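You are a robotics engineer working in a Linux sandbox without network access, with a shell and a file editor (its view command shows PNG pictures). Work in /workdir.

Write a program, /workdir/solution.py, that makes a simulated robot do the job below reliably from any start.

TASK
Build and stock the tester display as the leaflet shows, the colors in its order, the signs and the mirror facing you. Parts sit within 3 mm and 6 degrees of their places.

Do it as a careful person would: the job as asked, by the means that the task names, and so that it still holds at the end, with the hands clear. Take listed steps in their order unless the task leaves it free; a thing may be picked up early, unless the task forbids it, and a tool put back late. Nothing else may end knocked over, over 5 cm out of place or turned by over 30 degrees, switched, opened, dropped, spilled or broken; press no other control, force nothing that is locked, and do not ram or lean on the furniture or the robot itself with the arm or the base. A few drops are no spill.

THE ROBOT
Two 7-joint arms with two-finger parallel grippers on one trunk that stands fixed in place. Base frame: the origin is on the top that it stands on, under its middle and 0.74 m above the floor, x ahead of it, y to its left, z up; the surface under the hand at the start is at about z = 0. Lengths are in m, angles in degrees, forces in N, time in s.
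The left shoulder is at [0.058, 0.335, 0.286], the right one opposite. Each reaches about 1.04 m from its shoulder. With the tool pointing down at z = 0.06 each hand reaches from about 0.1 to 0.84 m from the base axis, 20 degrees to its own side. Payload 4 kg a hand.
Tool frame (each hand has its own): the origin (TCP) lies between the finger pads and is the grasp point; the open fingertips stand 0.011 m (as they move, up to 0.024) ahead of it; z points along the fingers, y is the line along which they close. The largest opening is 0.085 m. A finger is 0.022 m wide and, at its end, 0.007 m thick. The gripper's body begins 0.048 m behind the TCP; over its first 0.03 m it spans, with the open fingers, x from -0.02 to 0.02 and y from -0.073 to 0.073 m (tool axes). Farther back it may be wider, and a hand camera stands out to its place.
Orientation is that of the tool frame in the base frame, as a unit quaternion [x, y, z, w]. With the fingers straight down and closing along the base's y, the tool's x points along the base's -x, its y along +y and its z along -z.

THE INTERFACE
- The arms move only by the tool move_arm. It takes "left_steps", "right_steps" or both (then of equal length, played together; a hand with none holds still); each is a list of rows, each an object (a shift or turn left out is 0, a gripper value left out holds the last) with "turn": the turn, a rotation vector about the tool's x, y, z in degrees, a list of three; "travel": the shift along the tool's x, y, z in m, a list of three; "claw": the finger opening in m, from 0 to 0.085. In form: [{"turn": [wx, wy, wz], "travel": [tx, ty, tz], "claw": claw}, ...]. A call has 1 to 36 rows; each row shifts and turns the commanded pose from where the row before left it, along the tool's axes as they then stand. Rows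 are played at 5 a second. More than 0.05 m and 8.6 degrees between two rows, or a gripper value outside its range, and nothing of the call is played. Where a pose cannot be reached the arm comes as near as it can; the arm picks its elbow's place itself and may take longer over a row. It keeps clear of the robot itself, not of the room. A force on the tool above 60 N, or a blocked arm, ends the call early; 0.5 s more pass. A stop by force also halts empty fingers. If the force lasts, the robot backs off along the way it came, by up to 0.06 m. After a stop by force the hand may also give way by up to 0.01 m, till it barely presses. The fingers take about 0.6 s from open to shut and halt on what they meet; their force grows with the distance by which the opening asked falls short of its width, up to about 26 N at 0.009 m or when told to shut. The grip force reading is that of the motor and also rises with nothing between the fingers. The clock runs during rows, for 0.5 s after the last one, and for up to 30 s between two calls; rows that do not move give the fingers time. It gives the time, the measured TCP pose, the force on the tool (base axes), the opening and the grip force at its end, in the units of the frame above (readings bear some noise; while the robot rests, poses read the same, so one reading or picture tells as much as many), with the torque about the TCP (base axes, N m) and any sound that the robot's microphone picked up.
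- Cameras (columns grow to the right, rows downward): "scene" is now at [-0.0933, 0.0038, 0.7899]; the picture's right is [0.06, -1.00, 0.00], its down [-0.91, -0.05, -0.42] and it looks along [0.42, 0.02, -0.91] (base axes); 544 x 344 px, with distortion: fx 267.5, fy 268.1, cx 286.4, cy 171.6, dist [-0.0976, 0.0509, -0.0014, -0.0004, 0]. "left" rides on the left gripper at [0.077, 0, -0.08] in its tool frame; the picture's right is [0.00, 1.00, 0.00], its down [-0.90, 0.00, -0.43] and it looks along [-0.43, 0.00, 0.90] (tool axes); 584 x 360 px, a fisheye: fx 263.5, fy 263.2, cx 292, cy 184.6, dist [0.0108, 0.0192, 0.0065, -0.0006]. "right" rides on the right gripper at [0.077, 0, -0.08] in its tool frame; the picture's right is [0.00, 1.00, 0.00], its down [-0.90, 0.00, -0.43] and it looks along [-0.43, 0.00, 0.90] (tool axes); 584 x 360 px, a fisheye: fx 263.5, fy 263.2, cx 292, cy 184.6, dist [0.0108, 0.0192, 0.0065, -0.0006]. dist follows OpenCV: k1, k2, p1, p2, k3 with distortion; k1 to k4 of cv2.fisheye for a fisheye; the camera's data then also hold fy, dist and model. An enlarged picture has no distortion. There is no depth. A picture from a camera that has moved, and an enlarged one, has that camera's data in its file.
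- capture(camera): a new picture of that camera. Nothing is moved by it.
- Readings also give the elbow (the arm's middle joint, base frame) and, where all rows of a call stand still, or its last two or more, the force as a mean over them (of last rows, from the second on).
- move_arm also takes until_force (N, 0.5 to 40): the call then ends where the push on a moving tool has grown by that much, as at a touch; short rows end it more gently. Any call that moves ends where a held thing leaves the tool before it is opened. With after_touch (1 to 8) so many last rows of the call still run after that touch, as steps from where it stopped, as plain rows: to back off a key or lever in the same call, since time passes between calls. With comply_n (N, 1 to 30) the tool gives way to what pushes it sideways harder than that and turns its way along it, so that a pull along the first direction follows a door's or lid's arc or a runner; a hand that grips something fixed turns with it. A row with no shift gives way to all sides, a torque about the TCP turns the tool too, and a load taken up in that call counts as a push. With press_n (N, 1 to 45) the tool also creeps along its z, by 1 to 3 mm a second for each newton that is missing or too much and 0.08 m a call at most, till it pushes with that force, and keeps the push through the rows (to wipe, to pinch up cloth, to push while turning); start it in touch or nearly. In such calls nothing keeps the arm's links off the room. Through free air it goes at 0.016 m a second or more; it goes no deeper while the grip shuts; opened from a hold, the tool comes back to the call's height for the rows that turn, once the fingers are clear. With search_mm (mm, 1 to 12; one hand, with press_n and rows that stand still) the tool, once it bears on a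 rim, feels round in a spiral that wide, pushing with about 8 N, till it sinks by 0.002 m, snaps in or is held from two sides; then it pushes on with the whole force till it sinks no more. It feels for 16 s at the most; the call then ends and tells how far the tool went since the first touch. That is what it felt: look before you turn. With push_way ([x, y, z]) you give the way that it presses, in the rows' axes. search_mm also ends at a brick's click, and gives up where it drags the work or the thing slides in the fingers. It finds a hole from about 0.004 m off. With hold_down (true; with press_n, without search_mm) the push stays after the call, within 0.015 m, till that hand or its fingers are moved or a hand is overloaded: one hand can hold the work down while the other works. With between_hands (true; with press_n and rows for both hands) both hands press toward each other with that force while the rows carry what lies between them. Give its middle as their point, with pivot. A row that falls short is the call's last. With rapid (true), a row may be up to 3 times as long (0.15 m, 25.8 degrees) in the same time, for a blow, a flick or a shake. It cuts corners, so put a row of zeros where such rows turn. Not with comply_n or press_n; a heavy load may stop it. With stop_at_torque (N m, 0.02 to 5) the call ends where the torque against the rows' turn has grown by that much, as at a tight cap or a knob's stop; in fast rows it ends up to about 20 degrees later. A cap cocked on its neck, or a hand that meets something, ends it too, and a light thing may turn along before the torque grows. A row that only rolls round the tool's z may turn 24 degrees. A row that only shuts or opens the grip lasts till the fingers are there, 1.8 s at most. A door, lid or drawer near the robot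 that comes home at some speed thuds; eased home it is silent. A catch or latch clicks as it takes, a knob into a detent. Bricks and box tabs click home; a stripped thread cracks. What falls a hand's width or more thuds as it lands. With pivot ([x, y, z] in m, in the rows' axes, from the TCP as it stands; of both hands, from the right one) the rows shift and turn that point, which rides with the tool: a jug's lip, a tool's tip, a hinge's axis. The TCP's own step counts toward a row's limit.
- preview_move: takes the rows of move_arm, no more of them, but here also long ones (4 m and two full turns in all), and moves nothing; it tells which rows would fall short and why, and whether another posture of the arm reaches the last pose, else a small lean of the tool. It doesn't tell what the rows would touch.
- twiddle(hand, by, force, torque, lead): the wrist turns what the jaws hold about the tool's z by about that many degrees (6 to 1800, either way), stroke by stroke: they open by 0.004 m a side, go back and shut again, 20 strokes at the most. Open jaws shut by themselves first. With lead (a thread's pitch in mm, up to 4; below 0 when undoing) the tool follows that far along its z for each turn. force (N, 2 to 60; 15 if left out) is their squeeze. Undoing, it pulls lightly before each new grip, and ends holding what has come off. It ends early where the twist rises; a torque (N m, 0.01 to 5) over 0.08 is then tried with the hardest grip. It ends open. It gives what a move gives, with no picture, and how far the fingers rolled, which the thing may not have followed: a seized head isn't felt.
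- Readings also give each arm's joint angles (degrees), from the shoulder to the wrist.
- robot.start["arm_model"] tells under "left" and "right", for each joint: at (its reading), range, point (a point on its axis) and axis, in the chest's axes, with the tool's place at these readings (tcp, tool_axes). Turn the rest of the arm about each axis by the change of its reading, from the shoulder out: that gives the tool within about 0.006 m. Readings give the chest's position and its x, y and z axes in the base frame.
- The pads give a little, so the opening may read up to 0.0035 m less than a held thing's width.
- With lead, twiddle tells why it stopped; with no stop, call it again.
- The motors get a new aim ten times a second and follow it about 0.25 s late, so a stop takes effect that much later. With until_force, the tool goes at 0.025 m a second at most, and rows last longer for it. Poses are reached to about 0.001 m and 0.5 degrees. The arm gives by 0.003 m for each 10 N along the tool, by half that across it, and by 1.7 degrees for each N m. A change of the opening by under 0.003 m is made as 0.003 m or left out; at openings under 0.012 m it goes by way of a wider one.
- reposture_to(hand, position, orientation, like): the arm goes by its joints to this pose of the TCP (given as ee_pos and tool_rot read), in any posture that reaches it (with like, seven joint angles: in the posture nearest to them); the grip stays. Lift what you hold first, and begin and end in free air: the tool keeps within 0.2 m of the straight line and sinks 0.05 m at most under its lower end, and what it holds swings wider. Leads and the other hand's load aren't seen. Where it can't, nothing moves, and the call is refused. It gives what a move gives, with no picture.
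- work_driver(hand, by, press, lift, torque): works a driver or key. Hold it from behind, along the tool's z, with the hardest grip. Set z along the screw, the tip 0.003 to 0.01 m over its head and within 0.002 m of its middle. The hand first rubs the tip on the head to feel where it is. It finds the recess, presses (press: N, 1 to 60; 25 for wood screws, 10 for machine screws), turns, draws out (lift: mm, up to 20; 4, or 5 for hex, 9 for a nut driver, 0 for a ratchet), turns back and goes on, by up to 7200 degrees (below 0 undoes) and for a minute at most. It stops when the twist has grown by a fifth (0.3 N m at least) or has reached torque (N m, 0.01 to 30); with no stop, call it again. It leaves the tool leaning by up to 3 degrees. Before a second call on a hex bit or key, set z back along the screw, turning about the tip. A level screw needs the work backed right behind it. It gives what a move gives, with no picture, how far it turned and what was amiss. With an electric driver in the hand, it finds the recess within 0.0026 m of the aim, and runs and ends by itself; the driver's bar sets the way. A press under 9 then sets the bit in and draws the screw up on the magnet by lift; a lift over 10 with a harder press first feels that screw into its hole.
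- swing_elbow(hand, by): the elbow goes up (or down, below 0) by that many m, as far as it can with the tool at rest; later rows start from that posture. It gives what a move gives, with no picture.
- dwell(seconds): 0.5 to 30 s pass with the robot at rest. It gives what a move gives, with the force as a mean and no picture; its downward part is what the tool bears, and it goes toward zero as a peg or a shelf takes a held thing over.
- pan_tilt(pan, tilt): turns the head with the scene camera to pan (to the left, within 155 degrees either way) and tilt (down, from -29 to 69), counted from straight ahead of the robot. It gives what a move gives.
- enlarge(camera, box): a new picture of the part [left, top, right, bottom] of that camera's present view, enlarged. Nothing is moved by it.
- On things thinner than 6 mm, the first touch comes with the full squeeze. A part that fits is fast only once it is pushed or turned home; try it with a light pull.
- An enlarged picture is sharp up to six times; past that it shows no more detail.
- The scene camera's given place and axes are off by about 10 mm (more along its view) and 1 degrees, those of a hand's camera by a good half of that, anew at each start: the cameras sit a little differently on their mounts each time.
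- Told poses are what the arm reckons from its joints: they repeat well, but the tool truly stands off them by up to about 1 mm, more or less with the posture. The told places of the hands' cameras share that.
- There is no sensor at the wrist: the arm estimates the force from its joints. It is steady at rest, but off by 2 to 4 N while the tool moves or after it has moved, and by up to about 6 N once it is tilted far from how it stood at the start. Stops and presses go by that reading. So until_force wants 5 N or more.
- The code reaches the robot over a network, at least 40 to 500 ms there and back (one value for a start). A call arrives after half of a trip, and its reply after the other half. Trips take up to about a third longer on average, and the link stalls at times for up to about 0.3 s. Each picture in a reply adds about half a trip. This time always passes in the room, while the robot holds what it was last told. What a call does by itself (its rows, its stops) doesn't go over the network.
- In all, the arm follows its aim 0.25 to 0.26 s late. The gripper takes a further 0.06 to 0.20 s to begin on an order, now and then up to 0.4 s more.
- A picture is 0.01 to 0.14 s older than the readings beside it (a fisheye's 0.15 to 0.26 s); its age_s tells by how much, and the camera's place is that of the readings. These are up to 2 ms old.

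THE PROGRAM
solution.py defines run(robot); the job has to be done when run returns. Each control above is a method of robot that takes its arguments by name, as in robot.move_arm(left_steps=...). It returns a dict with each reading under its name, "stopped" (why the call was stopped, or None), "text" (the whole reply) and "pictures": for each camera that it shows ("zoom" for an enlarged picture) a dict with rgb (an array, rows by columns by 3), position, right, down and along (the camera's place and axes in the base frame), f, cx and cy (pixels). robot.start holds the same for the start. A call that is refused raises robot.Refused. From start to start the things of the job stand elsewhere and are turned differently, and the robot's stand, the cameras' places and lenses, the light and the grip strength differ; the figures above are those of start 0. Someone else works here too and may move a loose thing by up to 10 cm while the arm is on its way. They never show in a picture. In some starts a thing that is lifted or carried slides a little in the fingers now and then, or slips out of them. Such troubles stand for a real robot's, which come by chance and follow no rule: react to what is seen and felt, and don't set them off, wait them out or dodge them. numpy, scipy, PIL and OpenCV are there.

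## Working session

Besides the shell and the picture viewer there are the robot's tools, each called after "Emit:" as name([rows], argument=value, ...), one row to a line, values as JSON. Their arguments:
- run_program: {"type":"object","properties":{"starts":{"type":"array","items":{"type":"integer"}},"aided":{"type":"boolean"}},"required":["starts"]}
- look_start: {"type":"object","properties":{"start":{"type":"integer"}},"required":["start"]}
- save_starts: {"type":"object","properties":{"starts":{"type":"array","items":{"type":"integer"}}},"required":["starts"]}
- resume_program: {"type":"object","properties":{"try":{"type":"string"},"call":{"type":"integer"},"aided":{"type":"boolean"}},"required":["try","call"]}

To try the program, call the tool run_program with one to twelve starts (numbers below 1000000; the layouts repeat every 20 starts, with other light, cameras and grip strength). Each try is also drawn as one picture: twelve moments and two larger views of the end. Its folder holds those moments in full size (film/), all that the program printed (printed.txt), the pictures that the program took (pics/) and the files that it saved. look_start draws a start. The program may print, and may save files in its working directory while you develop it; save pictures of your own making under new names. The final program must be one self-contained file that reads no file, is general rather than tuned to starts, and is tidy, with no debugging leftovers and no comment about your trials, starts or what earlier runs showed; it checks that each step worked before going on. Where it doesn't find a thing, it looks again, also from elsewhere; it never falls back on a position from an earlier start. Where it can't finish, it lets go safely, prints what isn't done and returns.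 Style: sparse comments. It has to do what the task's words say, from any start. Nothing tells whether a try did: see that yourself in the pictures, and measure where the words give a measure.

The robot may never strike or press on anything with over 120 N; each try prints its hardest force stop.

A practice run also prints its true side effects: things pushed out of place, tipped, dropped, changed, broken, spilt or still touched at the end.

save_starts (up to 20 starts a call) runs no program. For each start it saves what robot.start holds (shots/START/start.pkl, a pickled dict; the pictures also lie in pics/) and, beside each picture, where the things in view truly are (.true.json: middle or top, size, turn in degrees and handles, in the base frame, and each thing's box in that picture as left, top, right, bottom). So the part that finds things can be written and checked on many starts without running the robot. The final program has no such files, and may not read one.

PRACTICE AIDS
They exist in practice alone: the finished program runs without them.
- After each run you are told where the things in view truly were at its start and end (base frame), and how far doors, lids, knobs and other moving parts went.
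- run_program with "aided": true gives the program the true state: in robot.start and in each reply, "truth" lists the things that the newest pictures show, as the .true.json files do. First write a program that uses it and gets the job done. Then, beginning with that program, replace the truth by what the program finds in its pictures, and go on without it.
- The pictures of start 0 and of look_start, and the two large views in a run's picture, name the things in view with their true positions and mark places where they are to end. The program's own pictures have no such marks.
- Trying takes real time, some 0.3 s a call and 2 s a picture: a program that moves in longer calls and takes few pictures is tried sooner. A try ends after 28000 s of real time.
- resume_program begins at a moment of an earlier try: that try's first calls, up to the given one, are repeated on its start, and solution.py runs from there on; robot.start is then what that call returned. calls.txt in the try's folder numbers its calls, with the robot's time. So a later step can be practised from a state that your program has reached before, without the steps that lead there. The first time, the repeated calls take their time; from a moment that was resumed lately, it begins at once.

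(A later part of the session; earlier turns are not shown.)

```bash
cd /workdir && cat src/c_arm.py
```

```text
# ---------------------------------------------------------------- the robot

class Trouble(Exception):
    """A step didn't work."""


@functools.lru_cache(maxsize=None)
def gripper(opening_mm):
    half, tip = opening_mm / 2, fingertip(opening_mm * MM) / MM
    hand = Shape()
    for inner, outer, depth, z0, z1 in ((half, half + 8, 11.5, tip - 38, tip),
                                        (half + 6, half + 14, 11.5, tip - 38, tip - 10),
                                        (half + 2, half + 32, 19, -48, tip - 38)):
        hand.box(-depth, depth, inner, outer, z0, z1, drawn=False)
        hand.box(-depth, depth, -outer, -inner, z0, z1, drawn=False)
    span = 64 + opening_mm * 9 / 85
    return hand.box(-20, 20, -span, span, -90, -48, drawn=False)


WRIST = (Shape().box(-38, 38, -42, 42, -150, -78, drawn=False)
         .box(-46, 46, -46, 46, -350, -140, drawn=False)
         .box(0, 100, -22, 22, -125, -66, drawn=False)
         .box(0, 85, -50, 50, -200, -140, drawn=False))
BODY = np.vstack([Shape().box(-100, 75, -30, 30, 70, 100).box(-100, 15, -30, 30, 100, 450).skin]
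                 + [np.c_[circle(radius, x, y), np.full(48, z)] * MM
                    for x, y, radius, low, high in ((0, 0, 55, 0, 80),
                                                    (58, 335, 52, 0, 220), (58, 335, 88, 220, 450),
                                                    (58, -335, 52, 0, 220), (58, -335, 88, 220, 450))
                    for z in range(low, high + 1, 10)])
SHOULDER = np.array([0.058, 0.335, 0.286])
UPPER_ARM, FOREARM, WRIST_BACK = 0.421, 0.314, 0.31
ELBOW_OUT = 30 * DEG
JOINT_LIMITS = np.array([168, 120, 168, 144, 168, 112, 168])
AIM_STEP = np.r_[[1 * MM] * 3, [0.5 * DEG] * 3]   # the arm's aim moves by whole such steps


def wrist_of(tool):
    return tool[:3, 3] - WRIST_BACK * tool[:3, 2]


def between(start, end, share):
    twist = Rotation.from_matrix(start[:3, :3].T @ end[:3, :3]).as_rotvec()
    return frame(start[:3, 3] + share * (end[:3, 3] - start[:3, 3]),
                 start[:3, :3] @ Rotation.from_rotvec(share * twist).as_matrix())


def trace(poses, pace, twist=8.0):
    """Poses along straight lines through the given ones, pace and twist apart at most."""
    path = [poses[0]]
    for start, end in zip(poses, poses[1:]):
        step = offset_of(inv(start) @ end)
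        count = int(np.ceil(max(np.linalg.norm(step[:3]) / pace,
                                np.linalg.norm(step[3:]) / DEG / twist, 1e-6)))
        path += [between(start, end, (i + 1) / count) for i in range(count)]
    return path


def as_rows(path):
    steps = [offset_of(inv(a) @ b) for a, b in zip(path, path[1:])]
    return [{'travel': s[:3].tolist(), 'turn': (s[3:] / DEG).tolist()} for s in steps]


class Link:
    """The robot and its latest readings."""

    def __init__(self, robot):
        self.robot, self.now = robot, dict(robot.start)

    def call(self, control, **arguments):
        try:
            reply = getattr(self.robot, control)(**arguments)
        except self.robot.Refused as refusal:
            raise Trouble(f'{control} was refused: {refusal}') from None
        self.now.update(reply)
        return reply


class Camera:
    def __init__(self, link, name):
        self.link, self.name = link, name
        self.lens = link.robot.start['pictures'][name]
        self.balance = white_balance(self.lens['rgb'])
        self.correction = np.eye(4)

    def told_pose(self):
        return Picture(self.lens).told

    def in_the_way(self, told):
        return []

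    def picture(self, data):
        picture = Picture(data, self.correction, self.balance)
        picture.blockers = self.in_the_way(picture.told)
        return picture

    def capture(self):
        return self.picture(self.link.call('capture', camera=self.name)['pictures'][self.name])

    def look(self, points, margin=4 * MM):
        """An enlarged picture of these points."""
        wide = Picture(self.lens)
        wide.pose = self.told_pose() @ self.correction
        around = (np.asarray(points)[:, None] + margin * np.vstack([np.eye(3), -np.eye(3)]))
        at = wide.pixels(around.reshape(-1, 3))
        size = np.array(wide.rgb.shape[1::-1]) - 1
        low, high = np.clip(at.min(0), 0, size), np.clip(at.max(0), 0, size)
        half = np.maximum((high - low) / 2, size / 12)
        middle = np.clip((low + high) / 2, half, size - half)
        box = np.rint(np.r_[middle - half, middle + half]).astype(int).tolist()
        return self.picture(self.link.call('enlarge', camera=self.name, box=box)['pictures']['zoom'])


class Hand(Camera):
    def __init__(self, link, name):
        super().__init__(link, name)
        self.side = 1 if name == 'left' else -1
        self.mounts = [inv(self.pose) @ Picture(self.lens).told]
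        self.held = None        # the part in the fingers
        self.hold = None        # its pose in the tool's frame

    def reading(self, what):
        return np.array(self.link.now[f'{self.name}_{what}'])

    @property
    def pose(self):
        return frame(self.reading('ee_pos'), Rotation.from_quat(self.reading('tool_rot')).as_matrix())

    @property
    def opening(self):
        return float(np.clip(self.reading('grip_width'), 0, 0.085))

    @property
    def mount(self):
        first = self.mounts[0]
        return first @ nudge(np.median([offset_of(inv(first) @ m) for m in self.mounts], 0))

    def told_pose(self):
        return self.pose @ self.mount

    def picture(self, data):
        self.mounts.append(inv(self.pose) @ Picture(data).told)
        return super().picture(data)

    def tool_at(self, picture):
        return picture.told @ inv(self.mount)

    def in_the_way(self, told):
        return [(gripper(round(self.opening / MM)), told @ inv(self.mount))]

    def posture(self, pose):
        """The joint angles at a pose with the elbow up and somewhat out."""
        x, z, tcp = pose[:3, [0, 2, 3]].T * (1, self.side, 1)
        wrist = tcp - WRIST_BACK * z - SHOULDER
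        span, line = np.linalg.norm(wrist), unit(wrist)
        along = np.clip((UPPER_ARM ** 2 - FOREARM ** 2 + span ** 2) / (2 * span * UPPER_ARM), -1, 1)
        up = unit(Z - line[2] * line)
        out = np.cos(ELBOW_OUT) * up + np.sin(ELBOW_OUT) * np.cross(up, line)
        upper = along * line + np.sqrt(1 - along ** 2) * out
        links = np.array([Z, upper, unit(wrist - UPPER_ARM * upper), z])
        hinges = np.vstack([Y, unit(np.cross(links[:-1], links[1:])), np.cross(x, z)])
        joints = np.zeros(7)
        joints[1::2] = np.arccos(np.clip((links[:-1] * links[1:]).sum(1), -1, 1))
        joints[0::2] = np.arctan2((np.cross(hinges[:-1], hinges[1:]) * links).sum(1),
                                  (hinges[:-1] * hinges[1:]).sum(1))
        return joints * (-1, 1, 1, 1, 1, 1, 1) / DEG

    def strain(self, pose):
        """How near a pose brings the arm to its limits; infinite beyond them."""
        joints = self.posture(pose)
        ahead, out, _ = wrist_of(pose) * (1, self.side, 1)
        past_the_trunk = out < -0.25 or (out < 0 and ahead < 0.1)
        if (np.abs(joints) > JOINT_LIMITS).any() or joints[3] < 20 or past_the_trunk:
            return np.inf
        elbow, wrist, roll = joints[[3, 5, 6]]
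        return np.maximum(0, [(35 - elbow) / 10, 2 * (elbow - 141.5), (25 - wrist) / 10, (abs(roll) - 120) / 12]).sum()

    @property
    def awry(self):
        return np.abs(self.reading('joint angles') - self.posture(self.pose)).max() > 40

    def across(self, start, goal):
        """Poses from start to goal that turn the way round which the wrist allows."""
        shares = np.linspace(0, 1, 9)
        short = [between(start, goal, share) for share in shares]
        roll = np.array([self.posture(pose)[6] for pose in short])
        unwind = self.side * (np.unwrap(roll, period=360)[-1] - roll[-1])
        return [spun(pose, [unwind * share])[0] for pose, share in zip(short, shares)]

    def reaches(self, *poses):
        rows = as_rows(trace([self.pose, *poses], 0.3, 60))
        reply = self.link.call('preview_move', **{f'{self.name}_steps': rows})
        if 'fall short' in reply['text']: note('  preview', len(rows), reply['text'])
        return 'fall short' not in reply['text']

    def play(self, rows, **options):
        """Plays rows; gives why they were stopped, if they were."""
        for first in range(0, len(rows), 36):
            reply = self.link.call('move_arm', **{f'{self.name}_steps': rows[first:first + 36]}, **options)
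            if self.held and self.opening < self.held.width - 3.5 * MM:
                lost, self.held = self.held, None
                raise Trouble(f'the {lost.name} left the fingers')
            if reply['stopped'] or 'leant on' in reply['text']:
                return reply['stopped'] or 'it leant on something'
        return None

    def move(self, *poses, pace=None, claw=None, **options):
        pace = pace or (0.025 if self.held else 0.045)
        rows = as_rows(trace([self.pose, *poses], pace, 6 if self.held else 8)) + [{}, {}]
        if claw is not None:
            rows[0]['claw'] = claw
        return self.play(rows, **options)

    def go(self, *poses, **options):
        """Moves through free air and makes sure that it arrived."""
        for _ in range(3):
            stopped = self.move(*poses, **options)
            miss = offset_of(inv(self.pose) @ poses[-1])
            off = np.linalg.norm(miss[:3]), np.linalg.norm(miss[3:])
            if stopped or off[0] > 0.01 or off[1] > 3 * DEG:
                break
            if off[0] < 1.8 * MM and off[1] < 1 * DEG:
                return
            poses = poses[-1:]
        raise Trouble(f'the {self.name} hand fell short ({stopped or "out of reach"})')

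    def step(self, steps, **options):
        """Moves by whole aim steps along and about the base's axes."""
        delta, pose = np.multiply(steps, AIM_STEP), self.pose
        goal = frame(pose[:3, 3]) @ nudge(delta) @ frame(rotation=pose[:3, :3])
        return self.play(as_rows(trace([pose, goal], 2 * MM, 2)) + [{}], **options)

    def reposture(self, pose):
        """Goes to a pose by the joints, if the arm finds a way."""
        try:
            self.link.call('reposture_to', hand=self.name, position=pose[:3, 3].tolist(),
                           orientation=Rotation.from_matrix(pose[:3, :3]).as_quat().tolist(),
                           like=self.posture(pose).tolist())
        except Trouble:
            note('  reposture refused')
            return False
        return True

    def claw(self, opening):
        self.play([{'claw': float(np.clip(opening, 0, 0.085))}, {}, {}])
```

```bash
cd /workdir && cat src/c_look.py
```

```text
# ---------------------------------------------------------------- finding things

def spread(*values):
    """Three lengths in mm and three angles in degrees."""
    return np.array(values) * np.r_[[MM] * 3, [DEG] * 3]


def settle_together(pictures, members, pivot, sigma, reaches):
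    """The move that lays (shape, pose, what may hide it) members on their edges, and the share
    of these that were met. sigma is how far they may be off, in the axes of pivot."""
    def posed(picture, pose):
        to_camera, local = inv(picture.pose) @ pivot, inv(pivot) @ pose
        return lambda x: to_camera @ nudge(x) @ local
    x, share = fit([(picture, shape, posed(picture, pose), blockers)
                    for picture in pictures for shape, pose, blockers in members], sigma, reaches)
    return pivot @ nudge(x) @ inv(pivot), share


def settle(picture, shapes, pose, sigma, blockers=(), reaches=(12, 6, 3, 2)):
    """Refines one thing's pose."""
    move, share = settle_together([picture], [(shape, pose, blockers) for shape in shapes],
                                  frame(pose[:3, 3]), sigma, reaches)
    return move @ pose, share


def on_colour(picture, rule, marks, taken=()):
    """A test for sweep: the marks lie on the right colour, and off the things already known."""
    def allowed(pose, offsets):
        good = np.ones(len(offsets), bool)
        if rule is not None:
            at = picture.pixels(carry(pose, marks) + offsets[:, None])
            good = (picture.sample(picture.cue(rule), at, 0) * picture.inside(at)).mean(1) > 0.75
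        for shape, place in taken:
            low, high = shape.hull.min(0), shape.hull.max(0)
            local = carry(inv(place), carry(pose, marks.mean(0)) + offsets)
            good &= ~((local > low - 4 * MM) & (local < high + 4 * MM)).all(1)
        return good
    return allowed


def spot(picture, part, around, span, known):
    """Where in the picture the part stands upright, and how well it fits there."""
    shape = part.shape.above(part.sunk)
    marks = part.marks if part.mask else shape.hull.mean(0)[None]
    pose, score = sweep(picture, shape, spun(shift(*around[:2], TRAY_FLOOR), part.headings),
                        patch(span, 2.5 * MM), 2.5 * MM, (), on_colour(picture, part.mask, marks, known))
    if score < 0.25:
        return pose, 0.0
    turning = 3 if len(part.headings) > 1 else 0.01
    return settle(picture, part.showing, pose, spread(4, 4, 1, 0.2, 0.2, turning), known, (4, 3, 2))


def in_fingers(pictures, part, tool, hold):
    """The pose of a held part, which may have slid or swung, and the share of its edges met."""
    def fitted(pose):
        def off_the_pads(shape):
            x, y, z = carry(inv(tool) @ pose, shape.edges[:, :3]).T
            return shape.only((np.abs(x) > 15 * MM) | (np.abs(y) < part.width / 2 - 2 * MM)
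                              | (z > fingertip(part.width) + 5 * MM))
        move, share = settle_together(pictures, [(off_the_pads(shape), pose, ()) for shape in part.shapes],
                                      tool, spread(*part.slack), (12, 6, 3, 2))
        return move @ pose, share

    tries = [fitted(shift(z=-slide * MM) @ tool @ turn(Y, swing) @ hold)
             for slide, swing in itertools.product(part.slides, part.swings)]
    best = max(tries, key=lambda found: found[1])
    return tries[0] if tries[0][1] > best[1] - 0.02 else best


def read_leaflet(picture):
    """The hues of the testers and of the pots, each from left to right, in the view from above."""
    h, s, v = np.moveaxis(hsv(cv2.GaussianBlur(picture.rgb, (0, 0), 0.7)), -1, 0)
    paper = cv2.dilate(cv2.blur(v, (5, 5)), np.ones((41, 41)))
    ink = np.uint8((s > 0.25) | (v < 0.6 * paper))
    ink = cv2.morphologyEx(ink, cv2.MORPH_CLOSE, np.ones((3, 3)))
    board = np.float32([(80, 130), (-80, 130), (-80, -130), (80, -130)])
    spots = [circle(4, STEP_X, y, 8) for y in TESTER_WELLS]
    spots += [circle(15, -STEP_X, y, 8) for y in POT_WELLS]
    blanks = np.array([(x, y) for x in (-47, -11, 11, 47) for y in (-90, -30, 30, 90)]
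                      + [(-STEP_X, y) for y in POT_WELLS])
    for contour in cv2.findContours(ink, cv2.RETR_LIST, cv2.CHAIN_APPROX_SIMPLE)[0]:
        if cv2.contourArea(contour) < 1500:
            continue
        outline = cv2.convexHull(contour)
        quad = np.float32(cv2.approxPolyDP(outline, 0.03 * cv2.arcLength(outline, True), True))[:, 0]
        if len(quad) != 4:
            continue
        if cv2.contourArea(quad, True) > 0:
            quad = quad[::-1]
        for first in range(4):
            turned = np.roll(quad, -first, 0)
            mapping = cv2.getPerspectiveTransform(board, turned)

            def colours(points, mapping=mapping):
                at = cv2.perspectiveTransform(np.float32(points)[None], mapping)[0]
                return np.stack([picture.sample(picture.rgb[..., k], at) for k in range(3)], -1)
            dots = hsv(np.array([np.median(colours(points), 0) for points in spots])[None])[0]
            white = hsv(colours(blanks)[None])[0, :, 1] < 0.2
            if dots[:, 1].min() > 0.35 and white.mean() > 0.85:
                return dots[:, 0].tolist()
    return None
```

```bash
cd /workdir && cat src/d_job.py
```

```text
# ---------------------------------------------------------------- the job

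CRUISE = 0.27
APPROACH = 75 * MM
HOVER = 16 * MM
TOUCH, BUMP, PUSH, KNOCK = 6.0, 9.0, 12.0, 18.0   # N


def viewpoint(hand, target, distance, yaw, tip):
    """A hand's pose from which target lies ahead of the fingers in its picture."""
    pose = turn(Z, yaw) @ turn(Y, tip + 180)
    sight = pose[:3, :3] @ np.array([-np.sin(14 * DEG), 0, np.cos(14 * DEG)])
    return frame(target - distance * sight - carry(pose, hand.mount[:3, 3])) @ pose


def raised(pose, height):
    return shift(z=max(0.0, height - pose[2, 3])) @ pose


class Job:
    def __init__(self, robot):
        self.link = Link(robot)
        self.scene = Camera(self.link, 'scene')
        self.hands = {name: Hand(self.link, name) for name in ('left', 'right')}
        self.parts = kit()
        self.plinth = Plinth('plinth', 0, 0, 0)

    def things(self, *without):
        """All that has a known place, as shapes with their poses."""
        return [(part.shape, part.pose) for part in (self.plinth, *self.parts)
                if part.pose is not None and part not in without]

    @property
    def built(self):
        return [self.plinth] + [part for part in self.parts if part.fitted]

    def move_built(self, move):
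        for part in self.built:
            part.pose = move @ part.pose

    # ---- getting about

    def room(self, tool, opening, things, load=None):
        """The least gap between a hand, with its load, and the things."""
        fingers = gripper(round(opening / MM))
        gap = carry(tool, np.vstack([fingers.hull, WRIST.hull]))[:, 2].min()
        for skin, pose in [(shape.skin, pose) for shape, pose in things] + [(BODY, np.eye(4))]:
            points = carry(inv(tool) @ pose, skin)
            points = points[np.hypot(points[:, 0], points[:, 1]) < 0.2]
            gap = min(gap, fingers.gap_to(points), WRIST.gap_to(points))
            if load:
                gap = min(gap, load[0].gap_to(carry(inv(load[1]), points)))
        return gap

    def way(self, hand, start, goal, part=None, hold=None):
        """Up, across and down, as low as the things allow."""
        things, load, height = self.things(part), None, CRUISE
        opening = part.width if part else 0.085
        if part:
            load = part.shape, hold
            height = 0.05 + max(pose[2, 3] - carry(pose @ hold, part.shape.hull)[:, 2].min()
                                for pose in (start, goal))
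        while True:
            across = hand.across(raised(start, height), raised(goal, height))
            if height > 0.4 or all((pose[2, 3] >= CRUISE or hand.posture(pose)[3] < JOINT_LIMITS[3] - 2)
                                   and self.room(pose, opening, things, load) > 14 * MM
                                   for pose in trace(across, 0.02, 10)):
                return [*across, goal]
            height += 0.015

    def travel(self, hand, goal, claw=None):
        path = self.way(hand, hand.pose, goal, hand.held, hand.hold)
        direct = hand.reaches(*path)
        if not direct or (hand.awry and not hand.held):
            note('  reposture', hand.name, hand.reading('joint angles'), show(goal))
            height = path[0][2, 3] + 0.04
            hand.move(raised(hand.pose, height))
            if not hand.reposture(raised(goal, height)) and not direct:
                hand.reposture(raised(self.rest_pose(hand), height))
            path = self.way(hand, hand.pose, goal, hand.held, hand.hold)
        if hand.held:
            hand.go(*path[:-1])
            hand.go(goal, until_force=KNOCK)
        else:
            hand.go(*path, claw=claw)

    def rest_pose(self, hand):
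        return shift(0.36, 0.45 * hand.side, 0.32) @ turn(Z, 60 * hand.side) @ turn(Y, 180)

    def park(self, hand):
        if np.linalg.norm(hand.pose[:3, 3] - self.rest_pose(hand)[:3, 3]) > 0.02:
            self.travel(hand, self.rest_pose(hand))

    def clear_for(self, hand):
        for other in self.hands.values():
            if other is not hand:
                self.park(other)

    def tour(self, hand, target, distance, sides):
        """Takes the hand's camera to each (yaw, tip) side of a target that it can reach."""
        for yaw, tip in sides:
            view = viewpoint(hand, target, distance, yaw * hand.side, tip)
            if hand.strain(view) == np.inf:
                continue
            try:
                self.clear_for(hand)
                self.travel(hand, view)
            except Trouble:
                continue
            yield hand

    # ---- first looks

    def sight_slots(self, camera, near, span):
        """A picture of the plinth, its pose as that picture shows it, and the share of edges met."""
        picture = camera.look(carry(near, Plinth.shape.hull), span)
        ray = unit(near[:3, 3] - picture.pose[:3, 3])
        for farther in (0, 12, -12, 24, -24, 36, -36, 48, -48):
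            poses = spun(frame(farther * MM * ray) @ near, range(-6, 7))
            pose, _ = sweep(picture, Plinth.slots, poses, patch(span + 0.014, 2 * MM), 2 * MM)
            pose, share = settle(picture, [Plinth.slots], pose, spread(10, 10, 10, 2, 2, 2),
                                 reaches=(12, 8, 5, 3, 2))
            if share > 0.9:
                break
        return picture, pose, share

    def find_plinth(self):
        """The bare plinth as the scene camera sees it, or failing that a hand's camera."""
        tours = (self.tour(hand, 0.3 * X, 0.5, [(0, 10)]) for hand in self.hands.values())
        for camera in itertools.chain([self.scene] * 2, *tours):
            picture = camera.capture()
            near, _ = sweep(picture, Plinth.shape, spun(shift(0.35), range(-45, 46, 3)),
                            patch(0.35, 6 * MM), 6 * MM,
                            allowed=on_colour(picture, Plinth.mask, Plinth.marks))
            picture, pose, share = self.sight_slots(camera, near, 0.03)
            note('plinth', camera.name, share, show(near), show(pose))
            if share > 0.7:
                return shift(*near[:2, 3]) @ turn(Z, heading(pose))
        raise Trouble('the plinth was not found')

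    def plinth_views(self, hand):
        """Pictures of the plinth from several sides, each with the plinth's pose in the camera."""
        span = 0.07
        for camera in self.tour(hand, self.plinth.pose[:3, 3], 0.37,
                                ((0, 15), (0, -15), (80, -15), (40, 15), (80, 5), (0, 0), (-30, 0))):
            picture, pose, share = self.sight_slots(camera, self.plinth.pose, span)
            note(hand.name, 'view', share)
            if share > 0.8:
                self.plinth.pose, span = shift(*pose[:2, 3]) @ turn(Z, heading(pose)), 0.025
                yield picture, inv(picture.pose) @ pose

    def calibrate(self, hand):
        """Finds how the hand's camera sits on its mount, and with that the plinth's true place."""
        views = list(itertools.islice(self.plinth_views(hand), 4))
        if len(views) < 3:
            raise Trouble(f'the {hand.name} camera could not make out the plinth')
        sigma = np.r_[spread(8, 8, 8, 1, 1, 1), spread(30, 30, 0.3, 0.05, 0.05, 5)]
        hull = Plinth.shape.hull

        def posed(picture, x):
            return inv(picture.told @ nudge(x[:6])) @ self.plinth.pose @ nudge(x[6:])

        def misses(x):
            return np.concatenate([(carry(posed(picture, x), hull) - carry(seen, hull)).ravel() / MM
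                                   for picture, seen in views] + [x / sigma])

        first = least_squares(misses, np.zeros(12), x_scale=sigma).x
        terms = [(picture, Plinth.slots,
                  lambda x, p=picture, i=12 + 6 * n: nudge(x[i:i + 6]) @ posed(p, first + x[:12]), ())
                 for n, (picture, _) in enumerate(views)]
        arm_error = np.tile(spread(0.25, 0.25, 0.25, 0.03, 0.03, 0.03), len(views))
        x, share = fit(terms, np.r_[sigma, arm_error], (6, 3, 2))
        x = first + x[:12]
        note(hand.name, share, show(nudge(x[:6])), show(level(self.plinth.pose @ nudge(x[6:]))))
        if share < 0.8:
            raise Trouble(f'the views of the {hand.name} camera do not agree')
        hand.correction = nudge(x[:6])
        self.plinth.pose = level(self.plinth.pose @ nudge(x[6:]))

    def calibrate_scene(self):
        picture, pose, share = self.sight_slots(self.scene, self.plinth.pose, 0.07)
        if share > 0.7:
            self.scene.correction = inv(picture.told) @ self.plinth.pose @ inv(pose) @ picture.pose
        note('scene', share, show(self.scene.correction))

    def leaflet_views(self):
        for y in (0.22, 0.0, 0.44, -0.22):
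            region = corners((0.15, y - 0.25, 0), (0.35, y + 0.25, 0.15))
            yield self.scene.look(carry(self.plinth.pose, region), 0)
        for y in (0.2, 0.35, 0.0, -0.2):
            hand = self.hands['left' if y >= 0 else 'right']
            middle = carry(self.plinth.pose, (0.27, y, 0.1))
            for camera in self.tour(hand, middle, 0.42, [(0, -25)]):
                yield camera.look(middle + corners((-0.06, -0.2, -0.1), (0.06, 0.2, 0.1)), 0)

    def read_order(self):
        hues = next(filter(None, map(read_leaflet, self.leaflet_views())), None)
        if hues is None:
            raise Trouble('the leaflet could not be read')
        rounds = sorted((p for p in self.parts if isinstance(p, Round)),
                        key=lambda p: (-p.seat[0, 3], -p.seat[1, 3]))
        for part, hue in zip(rounds, hues):
            part.paint(hue, [h for other, h in zip(rounds, hues) if type(other) is type(part)])
        note('hues', np.round(hues))

    def views(self, close):
        """Pictures of the table, each with the middle of what it shows."""
        x, y = self.plinth.pose[:2, 3]
        for around in () if close else ((x, y + 0.28), (x, y - 0.29), (0.1, -0.1)):
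            region = np.vstack([corners((-0.18, -0.2, 0), (0.18, 0.2, 0.06)), (0.12, 0, 0.22)])
            yield self.scene.look(carry(shift(*around), region), 0), around
        for around in ((0.12, -0.1), (x, y - 0.29), (0.12, 0.15), (x, y + 0.28)):
            hand = self.hands['left' if around[1] > y else 'right']
            for camera in self.tour(hand, np.r_[around, 0], 0.45, [(0, 25 if around[0] < 0.25 else 5)]):
                yield camera.look(carry(shift(*around), corners((-0.2, -0.2, 0), (0.2, 0.2, 0))), 0), around

    def survey(self, wanted, close=False):
        """Looks over the table till the wanted parts are found; close: with the hands' cameras only."""
        waiting = sorted((p for p in self.parts if not p.fitted), key=lambda p: p.mask is None)
        for picture, around in self.views(close):
            for part in list(waiting):
                centre, span = around, 0.2
                if part.mask is None:
                    if self.parts[-1].pose is None:
                        continue
                    centre, span = carry(self.parts[-1].pose, (-0.07, 0, 0)), 0.09
                pose, share = spot(picture, part, centre, span, self.things(*waiting))
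                if share > 0.55:
                    part.pose = pose
                    waiting.remove(part)
                    note('  found', part.name, round(share, 2), show(pose))
            if not set(wanted) & set(waiting):
                return

    def follow_display(self):
        """Finds the display again, should it have been pushed away."""
        hull = Plinth.shape.hull
        picture = self.scene.look(carry(self.plinth.pose, hull), 0.11)
        pose, score = sweep(picture, Plinth.shape, spun(self.plinth.pose, range(-30, 31, 2)),
                            patch(0.11, 3 * MM), 3 * MM)
        note('  display', round(score, 2), show(inv(self.plinth.pose) @ pose))
        if score > 0.4 and np.abs(carry(pose, hull) - carry(self.plinth.pose, hull)).max() > 15 * MM:
            self.move_built(pose @ inv(self.plinth.pose))
            members = [(part.shape, part.pose, self.things(part)) for part in self.built]
            move, _ = settle_together([picture], members, pose, spread(6, 6, 0.3, 0.05, 0.05, 2),
                                      (20, 12, 6, 3))
            self.move_built(move)
            note('  display moved', _, show(self.plinth.pose))

    # ---- handling

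    def seat_of(self, part):
        """Where the part belongs, going by the things that carry it."""
        carriers = self.carriers(part)
        if len(carriers) == 1:
            return carriers[0].pose @ inv(carriers[0].seat) @ part.seat
        left, right = (carry(side.pose @ inv(side.seat), (part.seat[0, 3], side.seat[1, 3], part.seat[2, 3]))
                       for side in carriers)
        across = unit(left - right)
        back = unit(np.cross(across, Z))
        return frame((left + right) / 2, np.c_[back, across, np.cross(back, across)])

    def carriers(self, part):
        return [p for p in (self.plinth, *self.parts) if p.name in part.stands_on]

    def choices(self, part, goals):
        """Hands and grips with room and reach both where the part is and at a goal, the best first."""
        def strain(hand, tool):
            if carry(inv(self.plinth.pose), wrist_of(tool))[0] > 0.24:
                return np.inf
            return max(hand.strain(tool), hand.strain(raised(tool, CRUISE)))

        things, queue = self.things(part), []
        poses = [part.pose @ turn(Z, spin) for spin in part.spins]
        for (awkward, grip), hand in itertools.product(part.grips(), self.hands.values()):
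            starts = [(strain(hand, pose @ grip), pose) for pose in poses]
            for goal in goals if any(here < np.inf for here, _ in starts) else ():
                cost = awkward + 4 * (hand.name != part.hand) + strain(hand, goal @ grip)
                gap = self.room(goal @ grip, part.width + 8 * MM, things) if cost < np.inf else 0
                for here, pose in starts if gap > MM else ():
                    twist = abs((heading(pose @ grip) - heading(goal @ grip) + 180) % 360 - 180)
                    total = cost + max(0, 4 - gap / MM) + here + twist / 200
                    if total < np.inf:
                        queue.append((total, len(queue), False, hand, pose, grip, goal))
        heapq.heapify(queue)
        while queue:
            cost, index, checked, hand, pose, grip, goal = heapq.heappop(queue)
            if any(np.linalg.norm(wrist_of(pose @ grip) - point) < 0.04 for point in part.barred):
                continue
            if checked:
                yield hand, pose, grip, goal
                continue
            gap = min(self.room(pose @ grip @ shift(z=-back), part.width + part.room, things)
                      for back in (0, APPROACH))
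            if gap > 2 * MM:
                heapq.heappush(queue, (cost + max(0, 7 - gap / MM), index, True, hand, pose, grip, goal))

    def choose(self, part, goals):
        """Brings a hand over the part, for the best grip that the arm can play through."""
        for hand, pose, grip, goal in itertools.islice(self.choices(part, goals), 6):
            tool, hover = pose @ grip, goal @ shift(z=part.depth + HOVER) @ grip
            near, lifted = tool @ shift(z=-APPROACH), shift(z=part.sunk + 0.02) @ tool
            note('  grip', hand.name, 'yaw', round(heading(tool) % 360 - 180), round(heading(hover) % 360 - 180), 'lean', round(180 - lean(tool)), hand.posture(tool).round(), hand.posture(goal @ grip).round())
            self.clear_for(hand)
            with contextlib.suppress(Trouble):
                self.travel(hand, raised(near, CRUISE), claw=min(part.width + part.room, 0.085))
                if hand.awry:
                    hand.reposture(hand.pose)
                if hand.reaches(near, tool, *self.way(hand, lifted, hover, part, inv(grip)), goal @ grip):
                    part.pose = pose
                    return hand, grip, goal
            note('TROUBLE in choose')
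            part.barred.append(wrist_of(tool))
        raise Trouble(f'the {part.name} is out of reach')

    def bare_spot(self, part):
        """The freest place behind the plinth, where a part can be taken anew."""
        self.clear_for(None)
        spots = [self.plinth.pose @ shift(0.16, y) for y in np.arange(-0.12, 0.13, 0.03)]
        picture = self.scene.look([spot[:3, 3] for spot in spots], 0.06)

        def clutter(spot):
            at = picture.pixels(carry(spot, patch(0.04, 2 * MM)))
            return picture.sample(picture.cue(bright), at).std()
        return min(spots, key=clutter)

    def check_on(self, hand, part, span):
        """Looks at a waiting part again and makes sure that it is still about there."""
        picture = hand.look(carry(part.pose, part.shape.hull), span + 3 * MM)
        others = self.things(part)
        turns = (0,) if isinstance(part, Round) else np.arange(-4, 4.1, 1)
        pose, _ = sweep(picture, part.showing[0], spun(part.pose, turns), patch(span, MM), MM,
                        others, crop=True)
        pose, share = settle(picture, part.showing, pose,
                             spread(2, 2, 0.7, *part.wobble), others, reaches=(8, 4, 3, 2))
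        note('  look', 0, round(share, 2), show(pose))
        if share < 0.45:
            raise Trouble(f'the {part.name} is not where it was')
        part.pose = pose

    def pick(self, hand, part, grip):
        self.check_on(hand, part, 15 * MM)
        if hand.pose[2, 3] - part.pose[2, 3] > part.touch[2] + APPROACH + 0.04:
            hand.go(part.pose @ grip @ shift(z=-APPROACH), until_force=BUMP)
            self.check_on(hand, part, 8 * MM)
        hand.go(part.pose @ grip @ shift(z=-0.03), until_force=BUMP)
        self.check_on(hand, part, 4 * MM)
        hand.go(part.pose @ grip, pace=5 * MM, until_force=BUMP)
        hand.claw(0)
        note('  width', hand.opening / MM, hand.reading('joint angles'))
        if not -3.5 * MM < hand.opening - part.width < 3 * MM:
            hand.claw(part.width + part.room)
            raise Trouble(f'the fingers missed the {part.name}')
        hold = inv(hand.pose) @ part.pose
        hand.held, hand.hold, part.home, part.pose = part, hold, part.pose, None
        hand.go(shift(z=part.sunk + 0.02) @ hand.pose, pace=8 * MM)
        self.gauge(hand)

    def gauge(self, hand):
        """Measures how the part lies in the fingers, where it may have slid."""
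        part = hand.held
        pictures = [hand.look(carry(hand.pose @ hand.hold, points), 8 * MM)
                    for points in (part.shape.hull, *part.details)]
        tool = hand.tool_at(pictures[0])
        pose, share = in_fingers(pictures, part, tool, hand.hold)
        note('  hold', round(share, 2), show(inv(tool) @ pose @ inv(hand.hold)))
        if share < 0.3:
            raise Trouble(f'the {part.name} cannot be made out in the fingers')
        hand.hold = inv(tool) @ pose

    def sight(self, hand, part):
        """Measures what carries the held part, from over its seat."""
        carriers, seat = self.carriers(part), self.seat_of(part)
        pictures = [hand.look(carry(seat @ shift(z=part.depth), points))
                    for points in (corners((-0.07, -0.11, 0), (0.07, 0.11, 0)), *part.details)]
        load = [(part.shape, hand.tool_at(pictures[0]) @ hand.hold)]
        members = [(shape, p.pose, self.things(p) + load)
                   for p in (carriers if len(carriers) == 1 else self.built)
                   for shape in (*p.landmarks(pictures[0].pose[:3, 3]), *part.guides)]
        move, share = max((settle_together(pictures, members, seat, spread(2, 2, 0.7, 0.2, 0.2, 0.4), reaches)
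                           for reaches in ((10, 6, 3, 2), (30, 18, 10, 6, 3, 2))), key=lambda found: found[1])
        note('  sight', round(share, 2), show(inv(seat) @ move @ seat))
        if share < 0.4:
            raise Trouble(f'the place for the {part.name} is not where it was')
        self.move_built(move)

    def line_up(self, hand, goal):
        """Brings the part's feet over the goal as closely as the aim's steps allow."""
        part = hand.held
        steps = np.array(list(itertools.product(*[range(-n, n + 1) for n in (3, 3, 2, 2, 2, 1)])))
        turns = Rotation.from_rotvec(steps[:, 3:] * AIM_STEP[3:]).as_matrix()
        for attempt in range(6):
            tool = hand.pose
            held = tool @ hand.hold
            feet = (carry(held, part.feet) - tool[:3, 3]) @ turns.transpose(0, 2, 1)
            feet = carry(inv(goal), feet + (tool[:3, 3] + steps[:, :3] * MM)[:, None]) - part.feet
            miss = np.abs(feet[..., :2]).max((1, 2))
            slant = np.linalg.norm(np.cross(turns @ held[:3, 2], goal[:3, 2]), axis=1)
            cost = miss + 0.6 * slant * part.depth + 0.1 * np.abs(feet[..., 2]).max(1)
            cost += 0.02 * MM * np.count_nonzero(steps, axis=1)
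            best = cost.argmin()
            note('  line', show(inv(goal) @ held), steps[best], round(miss[best] / MM, 2))
            now = len(steps) // 2
            if best == now or cost[now] < part.play * (0.6 + 0.08 * attempt):
                break
            hand.step(steps[best])

    def ease_in(self, hand, seat):
        """Lowers the part under a force limit, feeling for the opening if it meets the rim.
        Tells whether it went home."""
        depth = hand.held.depth

        def height():
            return (inv(seat) @ hand.pose @ hand.hold)[2, 3]

        for limit in (TOUCH, PUSH):
            if height() > depth / 5:
                hand.move(shift(z=-height() - depth / 3 - MM) @ hand.pose, pace=MM, until_force=limit)
                note('  down', limit, show(inv(seat) @ hand.pose @ hand.hold), hand.reading('contact_force'))
            if height() > 1.15 * depth:
                return False
        if height() > depth / 2:
            hand.play([{}] * 5, press_n=8, search_mm=3, push_way=(-hand.pose[2, :3]).tolist())
            note('  search', show(inv(seat) @ hand.pose @ hand.hold))
        return -depth / 3 < height() < depth / 2

    def let_go(self, hand):
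        part = hand.held
        part.pose, hand.held = hand.pose @ hand.hold, None
        hand.claw(part.width + 8 * MM)
        hand.move(hand.pose @ shift(z=-0.05), pace=0.01)

    def set_down(self, hand, place):
        """Stands the held part on a place other than its seat."""
        part = hand.held
        above = place @ shift(z=part.sunk + 8 * MM)
        self.travel(hand, shift(z=HOVER) @ above @ inv(hand.hold))
        self.gauge(hand)
        hand.go(above @ inv(hand.hold), pace=5 * MM, until_force=BUMP)
        self.line_up(hand, above)
        hand.move(shift(z=-part.sunk - 14 * MM) @ hand.pose, pace=MM, until_force=TOUCH)
        note('  set down', show(inv(place) @ hand.pose @ hand.hold))
        self.let_go(hand)

    def insert(self, hand, part):
        def hover():
            return self.seat_of(part) @ shift(*part.aside, part.depth + HOVER) @ inv(hand.hold)

        self.travel(hand, hover())
        for _ in range(4):
            self.gauge(hand)
            self.sight(hand, part)
            seat = self.seat_of(part)
            above = seat @ shift(z=part.depth + part.headroom)
            path = [pose @ inv(hand.hold) for pose in (seat @ shift(z=part.depth + HOVER), above)]
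            if not hand.move(*path, pace=5 * MM, until_force=TOUCH):
                self.line_up(hand, above)
                if self.ease_in(hand, seat):
                    return self.let_go(hand)
            hand.move(raised(hand.pose, hover()[2, 3]), hover(), pace=4 * MM, until_force=KNOCK)
        raise Trouble(f'the {part.name} would not go in')

    def inspect(self, hand, part):
        """Looks whether a part that was let go sits in its place, in doubt from other sides too."""
        seat, others, released = self.seat_of(part), self.things(part), part.pose
        sigma = spread(1, 1, 1.5, 1, 1, part.wobble[2])
        tour = self.tour(hand, carry(seat, part.middle), 0.36, ((0, -15), (60, -15), (80, 0), (0, 0)))
        for camera in itertools.islice(itertools.chain([hand], tour), 3):
            picture = camera.look(carry(seat, part.shape.hull), 6 * MM)
            pose, share = max((settle(picture, part.shapes, start, sigma, others, reaches)
                               for start in (seat, released) for reaches in ((8, 4, 2), (24, 12, 6, 3, 2))),
                              key=lambda found: found[1])
            off = inv(seat) @ pose
            note('  seated', round(share, 2), show(off))
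            if share > 0.4:
                part.pose = pose
                if lean(off) < 5 and np.abs(carry(off, part.middle) - part.middle).max() < 3 * MM:
                    part.fitted = True
                    return
        raise Trouble(f'the {part.name} does not sit right')

    # ---- the whole job

    def prepare(self):
        for hand in self.hands.values():
            x, y, _ = hand.pose[:3, 3]
            hand.move(frame((min(x, 0.4), y, 0.32), hand.pose[:3, :3]))
        for hand in self.hands.values():
            hand.reposture(self.rest_pose(hand))
        self.clear_for(None)
        self.plinth.pose = self.find_plinth()
        for hand in self.hands.values():
            self.clear_for(hand)
            self.calibrate(hand)
        self.clear_for(None)
        self.calibrate_scene()
        self.read_order()
        self.survey(self.parts)

    def install(self, part):
        if part.stands_free and not any(self.choices(part, [self.seat_of(part)])):
            hand, grip, spot = self.choose(part, spun(self.bare_spot(part), range(0, 360, 30)))
            self.pick(hand, part, grip)
            self.set_down(hand, spot)
        hand, grip, _ = self.choose(part, [self.seat_of(part)])
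        self.pick(hand, part, grip)
        self.insert(hand, part)
        self.inspect(hand, part)

    def free_hands(self):
        """Puts back what is still held."""
        for hand in self.hands.values():
            if hand.held:
                try:
                    self.set_down(hand, hand.held.home)
                except Trouble:
                    if hand.held:
                        hand.move(shift(z=-0.3) @ hand.pose, pace=4 * MM, until_force=TOUCH)
                        self.let_go(hand)

    def persist(self, part):
        """Installs a part, looking round anew after each setback."""
        for attempt in range(5):
            try:
                if attempt or part.pose is None:
                    self.clear_for(None)
                    self.follow_display()
                    self.survey([part], close=attempt % 2 == 0)
                if part.pose is None:
                    raise Trouble(f'the {part.name} was not found')
                return self.install(part)
            except Trouble as trouble:
                note('TROUBLE', trouble)
                print(f'Setback: {trouble}.')
                self.free_hands()

    def build(self):
        for part in self.parts:
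            if not part.fitted and all(p is self.plinth or p.fitted for p in self.carriers(part)):
                self.persist(part)
        self.clear_for(None)

    def run(self):
        try:
            self.prepare()
            self.build()
        except Trouble as trouble:
            print(f'Stopped: {trouble}.')
        missing = [part.name for part in self.parts if not part.fitted]
        print(f'Not done: {", ".join(missing)}.' if missing else 'The display is complete.')


def run(robot):
    Job(robot).run()
```

```bash
cd /workdir && cat src/z_dev.py && cat tmp/dev.py && cat tmp/ed.py && cat tmp/x2.py && cat build.sh final.sh && ls runs runs/020* | head -80
```

```text
import pickle as _pickle
np.set_printoptions(precision=2, suppress=True, linewidth=200)
_NOTES = []
def note(*a):
    _NOTES.append(' '.join(map(str, a)))
def show(pose):
    return offset_of(pose) / spread(1, 1, 1, 1, 1, 1)
class _Spy:
    def __init__(s, robot):
        s._r, s.start, s.Refused, s.log = robot, robot.start, robot.Refused, [('start', {}, robot.start)]
    def __getattr__(s, name):
        def f(**k):
            r = getattr(s._r, name)(**k)
            s.log.append((name, k, r))
            for p in r.get('pictures', {}).values(): p['call'] = len(s.log) - 1
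            if r.get('stopped'): note('   [%d] stopped:' % (len(s.log) - 1), r['stopped'][:70])
            if 'leant' in r['text']: note('   [%d] LEANT' % (len(s.log) - 1))
            snd = [l for l in r['text'].split('\n') if 'sound' in l or 'heard' in l or 'microphone' in l]
            if snd: note('   [%d]' % (len(s.log) - 1), snd)
            return r
        return f
_fits = []
_settle = settle_together
def settle_together(ps, members, pivot, sigma, reaches):
    got = _settle(ps, members, pivot, sigma, reaches)
    for p in ps:
        old = [f for f in _fits[-3:] if f['call'] == p.data.get('call')]
        if old and old[-1]['share'] >= got[1]: continue
        marks = []
        for shape, pose, blockers in members:
            seen = inv(p.pose) @ got[0] @ pose
            pts, found, normals, strength = p.find_edges(shape, seen, 3, blockers)
            at = p.image_of(carry(seen, pts))
            marks.append(np.c_[at, ((at - found) * normals).sum(1), strength])
        _fits[-3:] = [f for f in _fits[-3:] if f['call'] != p.data.get('call')]
        _fits.append(dict(call=p.data.get('call'), marks=np.vstack(marks), before=members[0][1], after=got[0] @ members[0][1], share=got[1],
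                          correction=inv(p.told) @ p.pose, tool=[b[1] for b in p.blockers]))
    return got
_states = {}
_paint = Round.paint
def _p(s, hue, rivals): s.hue = hue; _paint(s, hue, rivals)
Round.paint = _p
def _state(job):
    cams = [job.scene, *job.hands.values()]
    return dict(parts=[{k: copy.deepcopy(v) for k, v in vars(p).items() if k not in ('shape', 'mask', 'outline')} for p in (job.plinth, *job.parts)],
                cams=[dict(correction=c.correction, balance=c.balance, mounts=getattr(c, 'mounts', [])[-9:],
                           lens={**c.lens, 'rgb': c.lens['rgb'].shape}) for c in cams],
                held=[(job.parts.index(h.held) if h.held else None, h.hold) for h in job.hands.values()])
def _restore(spy, st):
    spy.start = dict(st['now'], **spy.start)
    spy.start['pictures'] = {n: {**c['lens'], 'rgb': np.full(c['lens']['rgb'], 99, np.uint8)} for n, c in zip(('scene', 'left', 'right'), st['cams'])}
    job = Job(spy)
    for p, d in zip((job.plinth, *job.parts), st['parts']):
        vars(p).update(d)
        if 'hue' in d: p.paint(d['hue'], [e['hue'] for e in st['parts'] if 'hue' in e and e['name'][:3] == d['name'][:3]])
    for c, d in zip([job.scene, *job.hands.values()], st['cams']):
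        c.correction, c.balance, c.mounts = d['correction'], d['balance'], d['mounts']
    for h, (i, hold) in zip(job.hands.values(), st['held']):
        h.held, h.hold = (None if i is None else job.parts[i]), hold
    return job
def _marked(name):
    inner = getattr(Job, name)
    def outer(job, *a):
        n = len(job.link.robot.log) - 1
        _states[n + _BASE[0]] = dict(_state(job), now={k: v for k, v in job.link.now.items() if k not in ('pictures', 'truth')})
        note('==' if name == 'persist' else '  --', name.replace('persist', 'install'), [x.name for x in a if hasattr(x, 'name')], 'after call', n + _BASE[0], 'log', n, 'wall %d cpu %d sim %d' % (_time.time() - _T0, _time.process_time(), job.link.now['time']))
        return inner(job, *a)
    setattr(Job, name, outer)
import time as _time
_T0, _BASE = _time.time(), [0]
for _n in ('persist', 'insert'): _marked(_n)
_run = run
def run(robot):
    spy = _Spy(robot)
    try:
        if 'RESUME' in globals():
            _BASE[0] = RESUME[1]
            job = _restore(spy, _pickle.load(open('/workdir/runs/%s/states.pkl' % RESUME[0], 'rb'))[RESUME[1]])
            resumed(job) if 'resumed' in globals() else job.build()
        else:
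            _run(spy)
    finally:
        print('END wall %d cpu %d' % (_time.time() - _T0, _time.process_time()))
        open('notes.txt', 'w').write('\n'.join(_NOTES) + '\n')
        _pickle.dump(spy.log, open('log.pkl', 'wb'))
        _pickle.dump(_fits, open('fits.pkl', 'wb'))
        _pickle.dump(_states, open('states.pkl', 'wb'))
import sys,pickle,glob,os,numpy as np,cv2
sys.path.insert(0,'/workdir/tmp')
from lib import sheet
np.set_printoptions(precision=2,suppress=True,linewidth=200)
src=''.join(open(f'/workdir/src/{n}.py').read() for n in ('a_geom','b_parts','c_arm','c_look','d_job','z_dev'))
exec(compile(src,'solution','exec'),globals())
class Run:
    def __init__(s,name):
        d=f'/workdir/runs/{name}/'
        s.log,s.fits,s.states=(pickle.load(open(d+f+'.pkl','rb')) for f in ('log','fits','states'))
        s.cams=s.states[max(s.states)]['cams'] if s.states else None
    def now(s,call):
        now={}
        for n,k,r in s.log[:call+1]: now.update(r)
        return now
    def job(s,call,at=None):
        class R: Refused=RuntimeError; start={}
        st=s.states[max(c for c in s.states if c<=call)]
        job=_restore(R(),st); job.link.now=s.now(call if at is None else at); return job
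    def pic(s,call):
        job=s.job(max(call,min(s.states)),call); n,k,r=s.log[call]
        cam={'scene':job.scene,**job.hands}[k['camera']]
        return job,cam,cam.picture(list(r['pictures'].values())[0])
    def fit(s,call): return [f for f in s.fits if f['call']==call][-1]
    def truth(s,call,name,near):
        ts=[t for t in s.log[call][2].get('truth',[]) if name in t['name']]
        return min(ts,key=lambda t:np.linalg.norm(np.array(t['centre'])-near)) if ts else None
    def stage(s,name):
        """calls at which install / insert of a part began"""
        out=[]
        f=[p for p in ('notes.txt','printed.txt') if os.path.exists(s.dir+p)]
def overlay(p,members,scale=2):
    im=np.uint8(np.clip((np.clip(p.rgb,0,255)/255.)**.8*255,0,255)); im=cv2.resize(im,None,fx=scale,fy=scale,interpolation=cv2.INTER_CUBIC)
    for shape,pose,blockers in members:
        seen=inv(p.pose)@pose
        pts,found,normals,strength=p.find_edges(shape,seen,3,blockers)
        at=p.image_of(carry(seen,pts)); r=((at-found)*normals).sum(1)
        for (u,v),rr,s in zip(at,r,strength):
            cv2.circle(im,(int((scale*u+(scale-1)/2)*8),int((scale*v+(scale-1)/2)*8)),7*scale,(0,255,0) if abs(rr)<1.2 and s>1.5 else (255,0,0) if s>1.5 else (0,160,255),-1,cv2.LINE_AA,3)
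    return im
def installs(run):
    """(part name, first call, last call)"""
    d=f'/workdir/runs/{run}/'; f=d+'notes.txt' if os.path.exists(d+'notes.txt') else d+'printed.txt'
    L=[(l.split("'")[1],int(l.split(' log ')[1].split()[0])) for l in open(f) if l.startswith('== install')]
    return [(n,a,b) for (n,a),(_,b) in zip(L,L[1:]+[(0,10**6)])]
def sub(path, old, new, count=1):
    s=open(path).read()
    assert old in s, (path, old)
    open(path,'w').write(s.replace(old,new,count))
def cut(path, a, b, new):
    s=open(path).read()
    i=s.index(a); k=s.index(b,i) if b else len(s)
    open(path,'w').write(s[:i]+new+s[k:])
A,B,C,L,J,D=[f'/workdir/src/{n}.py' for n in ('a_geom','b_parts','c_arm','c_look','d_job','z_dev')]

RESUME=('018_start49',int([l for l in open('/workdir/runs/018_start49/notes.txt') if "install ['mirror" in l][0].split('after call ')[1].split()[0]))
def truth(job, name):
    note('   TRUTH', [(t['name'], t['centre'], t.get('tilt'), t.get('yaw')) for t in job.link.now.get('truth', []) if name in t['name']])
def other_views(job, hand, part):
    seat, others = job.seat_of(part), job.things(part)
    for camera in job.tour(hand, carry(seat, part.middle), 0.36, ((0, -15), (60, -15))):
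        picture = camera.look(carry(seat, part.shape.hull), 6 * MM)
        pose, share = max((settle(picture, part.shapes, seat, spread(1, 1, 1.5, 1, 1, part.wobble[2]), others, r) for r in ((8, 4, 2), (24, 12, 6, 3, 2))), key=lambda f: f[1])
        note('  OTHER VIEW', part.name, round(share, 2), show(inv(seat) @ pose))
def put_back(job, part):
    try:
        hand, grip, _ = job.choose(part, [job.seat_of(part)])
        job.pick(hand, part, grip)
        job.travel(hand, job.seat_of(part) @ shift(*part.aside, part.depth + HOVER) @ inv(hand.hold))
        job.free_hands()
        hand.capture(); truth(job, part.name.split()[0])
    except Trouble as t: note('TROUBLE in put_back', t)
def resumed(job):
    P = {p.name: p for p in job.parts}
    put_back(job, P['mirror'])
    job.persist(P['mirror'])
    put_back(job, P['tester 4'])
    for n in (4, 3, 2, 1): job.persist(P['tester %d' % n])
    part = P['pot 1']
    hand, grip, spot = job.choose(part, spun(job.bare_spot(part), range(0, 360, 30)))
    job.pick(hand, part, grip); job.set_down(hand, spot); hand.capture(); truth(job, 'pot')
    job.persist(part)
    job.move_built(shift(-0.02, 0.03))
    job.persist(P['pot 2'])
    job.persist(P['pot 3'])
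    put_back(job, P['small sign']); job.persist(P['small sign'])
    put_back(job, P['header sign']); job.persist(P['header sign'])
    for name, h in (('header sign', 'right'), ('small sign', 'right'), ('tester 3', 'right'), ('pot 2', 'right'), ('mirror', 'right'), ('left side', 'left'), ('pot tier', 'left')):
        other_views(job, job.hands[h], P[name])
    job.clear_for(None)
#!/bin/sh
cd /workdir && cat src/a_geom.py src/b_parts.py src/c_arm.py src/c_look.py src/d_job.py $1 src/z_dev.py > solution.py && python -m pyflakes solution.py 2>/dev/null; python -c "import ast;ast.parse(open('/workdir/solution.py').read())"
#!/bin/sh
# the tidy build: no notes, no dev wrapper
cd /workdir && cat src/a_geom.py src/b_parts.py src/c_arm.py src/c_look.py src/d_job.py | grep -v -E "^\s*(if .*: )?note\(" > ${1:-solution.py} && python -c "import ast,sys;ast.parse(open('${1:-solution.py}').read())" && ! grep -n -E "note\(|show\(" ${1:-solution.py}
runs:
002_start1
003_start0
004_start0
005_start0
006_start0
007_start0
008_start15
008_start2
009_start0
010_start0
011_start0
011_start15
012_start15
013_start0
013_start15
014_start15
015_start1
015_start11
015_start12
015_start13
015_start15
015_start2
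015_start3
015_start4
015_start5
015_start6
015_start7
015_start8
016_start20
016_start24
016_start25
016_start29
016_start30
016_start33
016_start34
016_start35
016_start36
016_start37
016_start38
016_start39
017_start29
018_start41
018_start42
018_start43
018_start46
018_start47
018_start48
018_start49
018_start50
018_start51
018_start52
018_start56
018_start65
019_start49
020_start1000
020_start1004
020_start1005
020_start1013
020_start1014
020_start1015
020_start1017
020_start1018
020_start1019
020_start1023
020_start1028
020_start1030

runs/020_start1000:
calls.txt
film
film.png
fits.pkl
log.pkl
notes.txt
pics
printed.txt
solution.py
states.pkl
```

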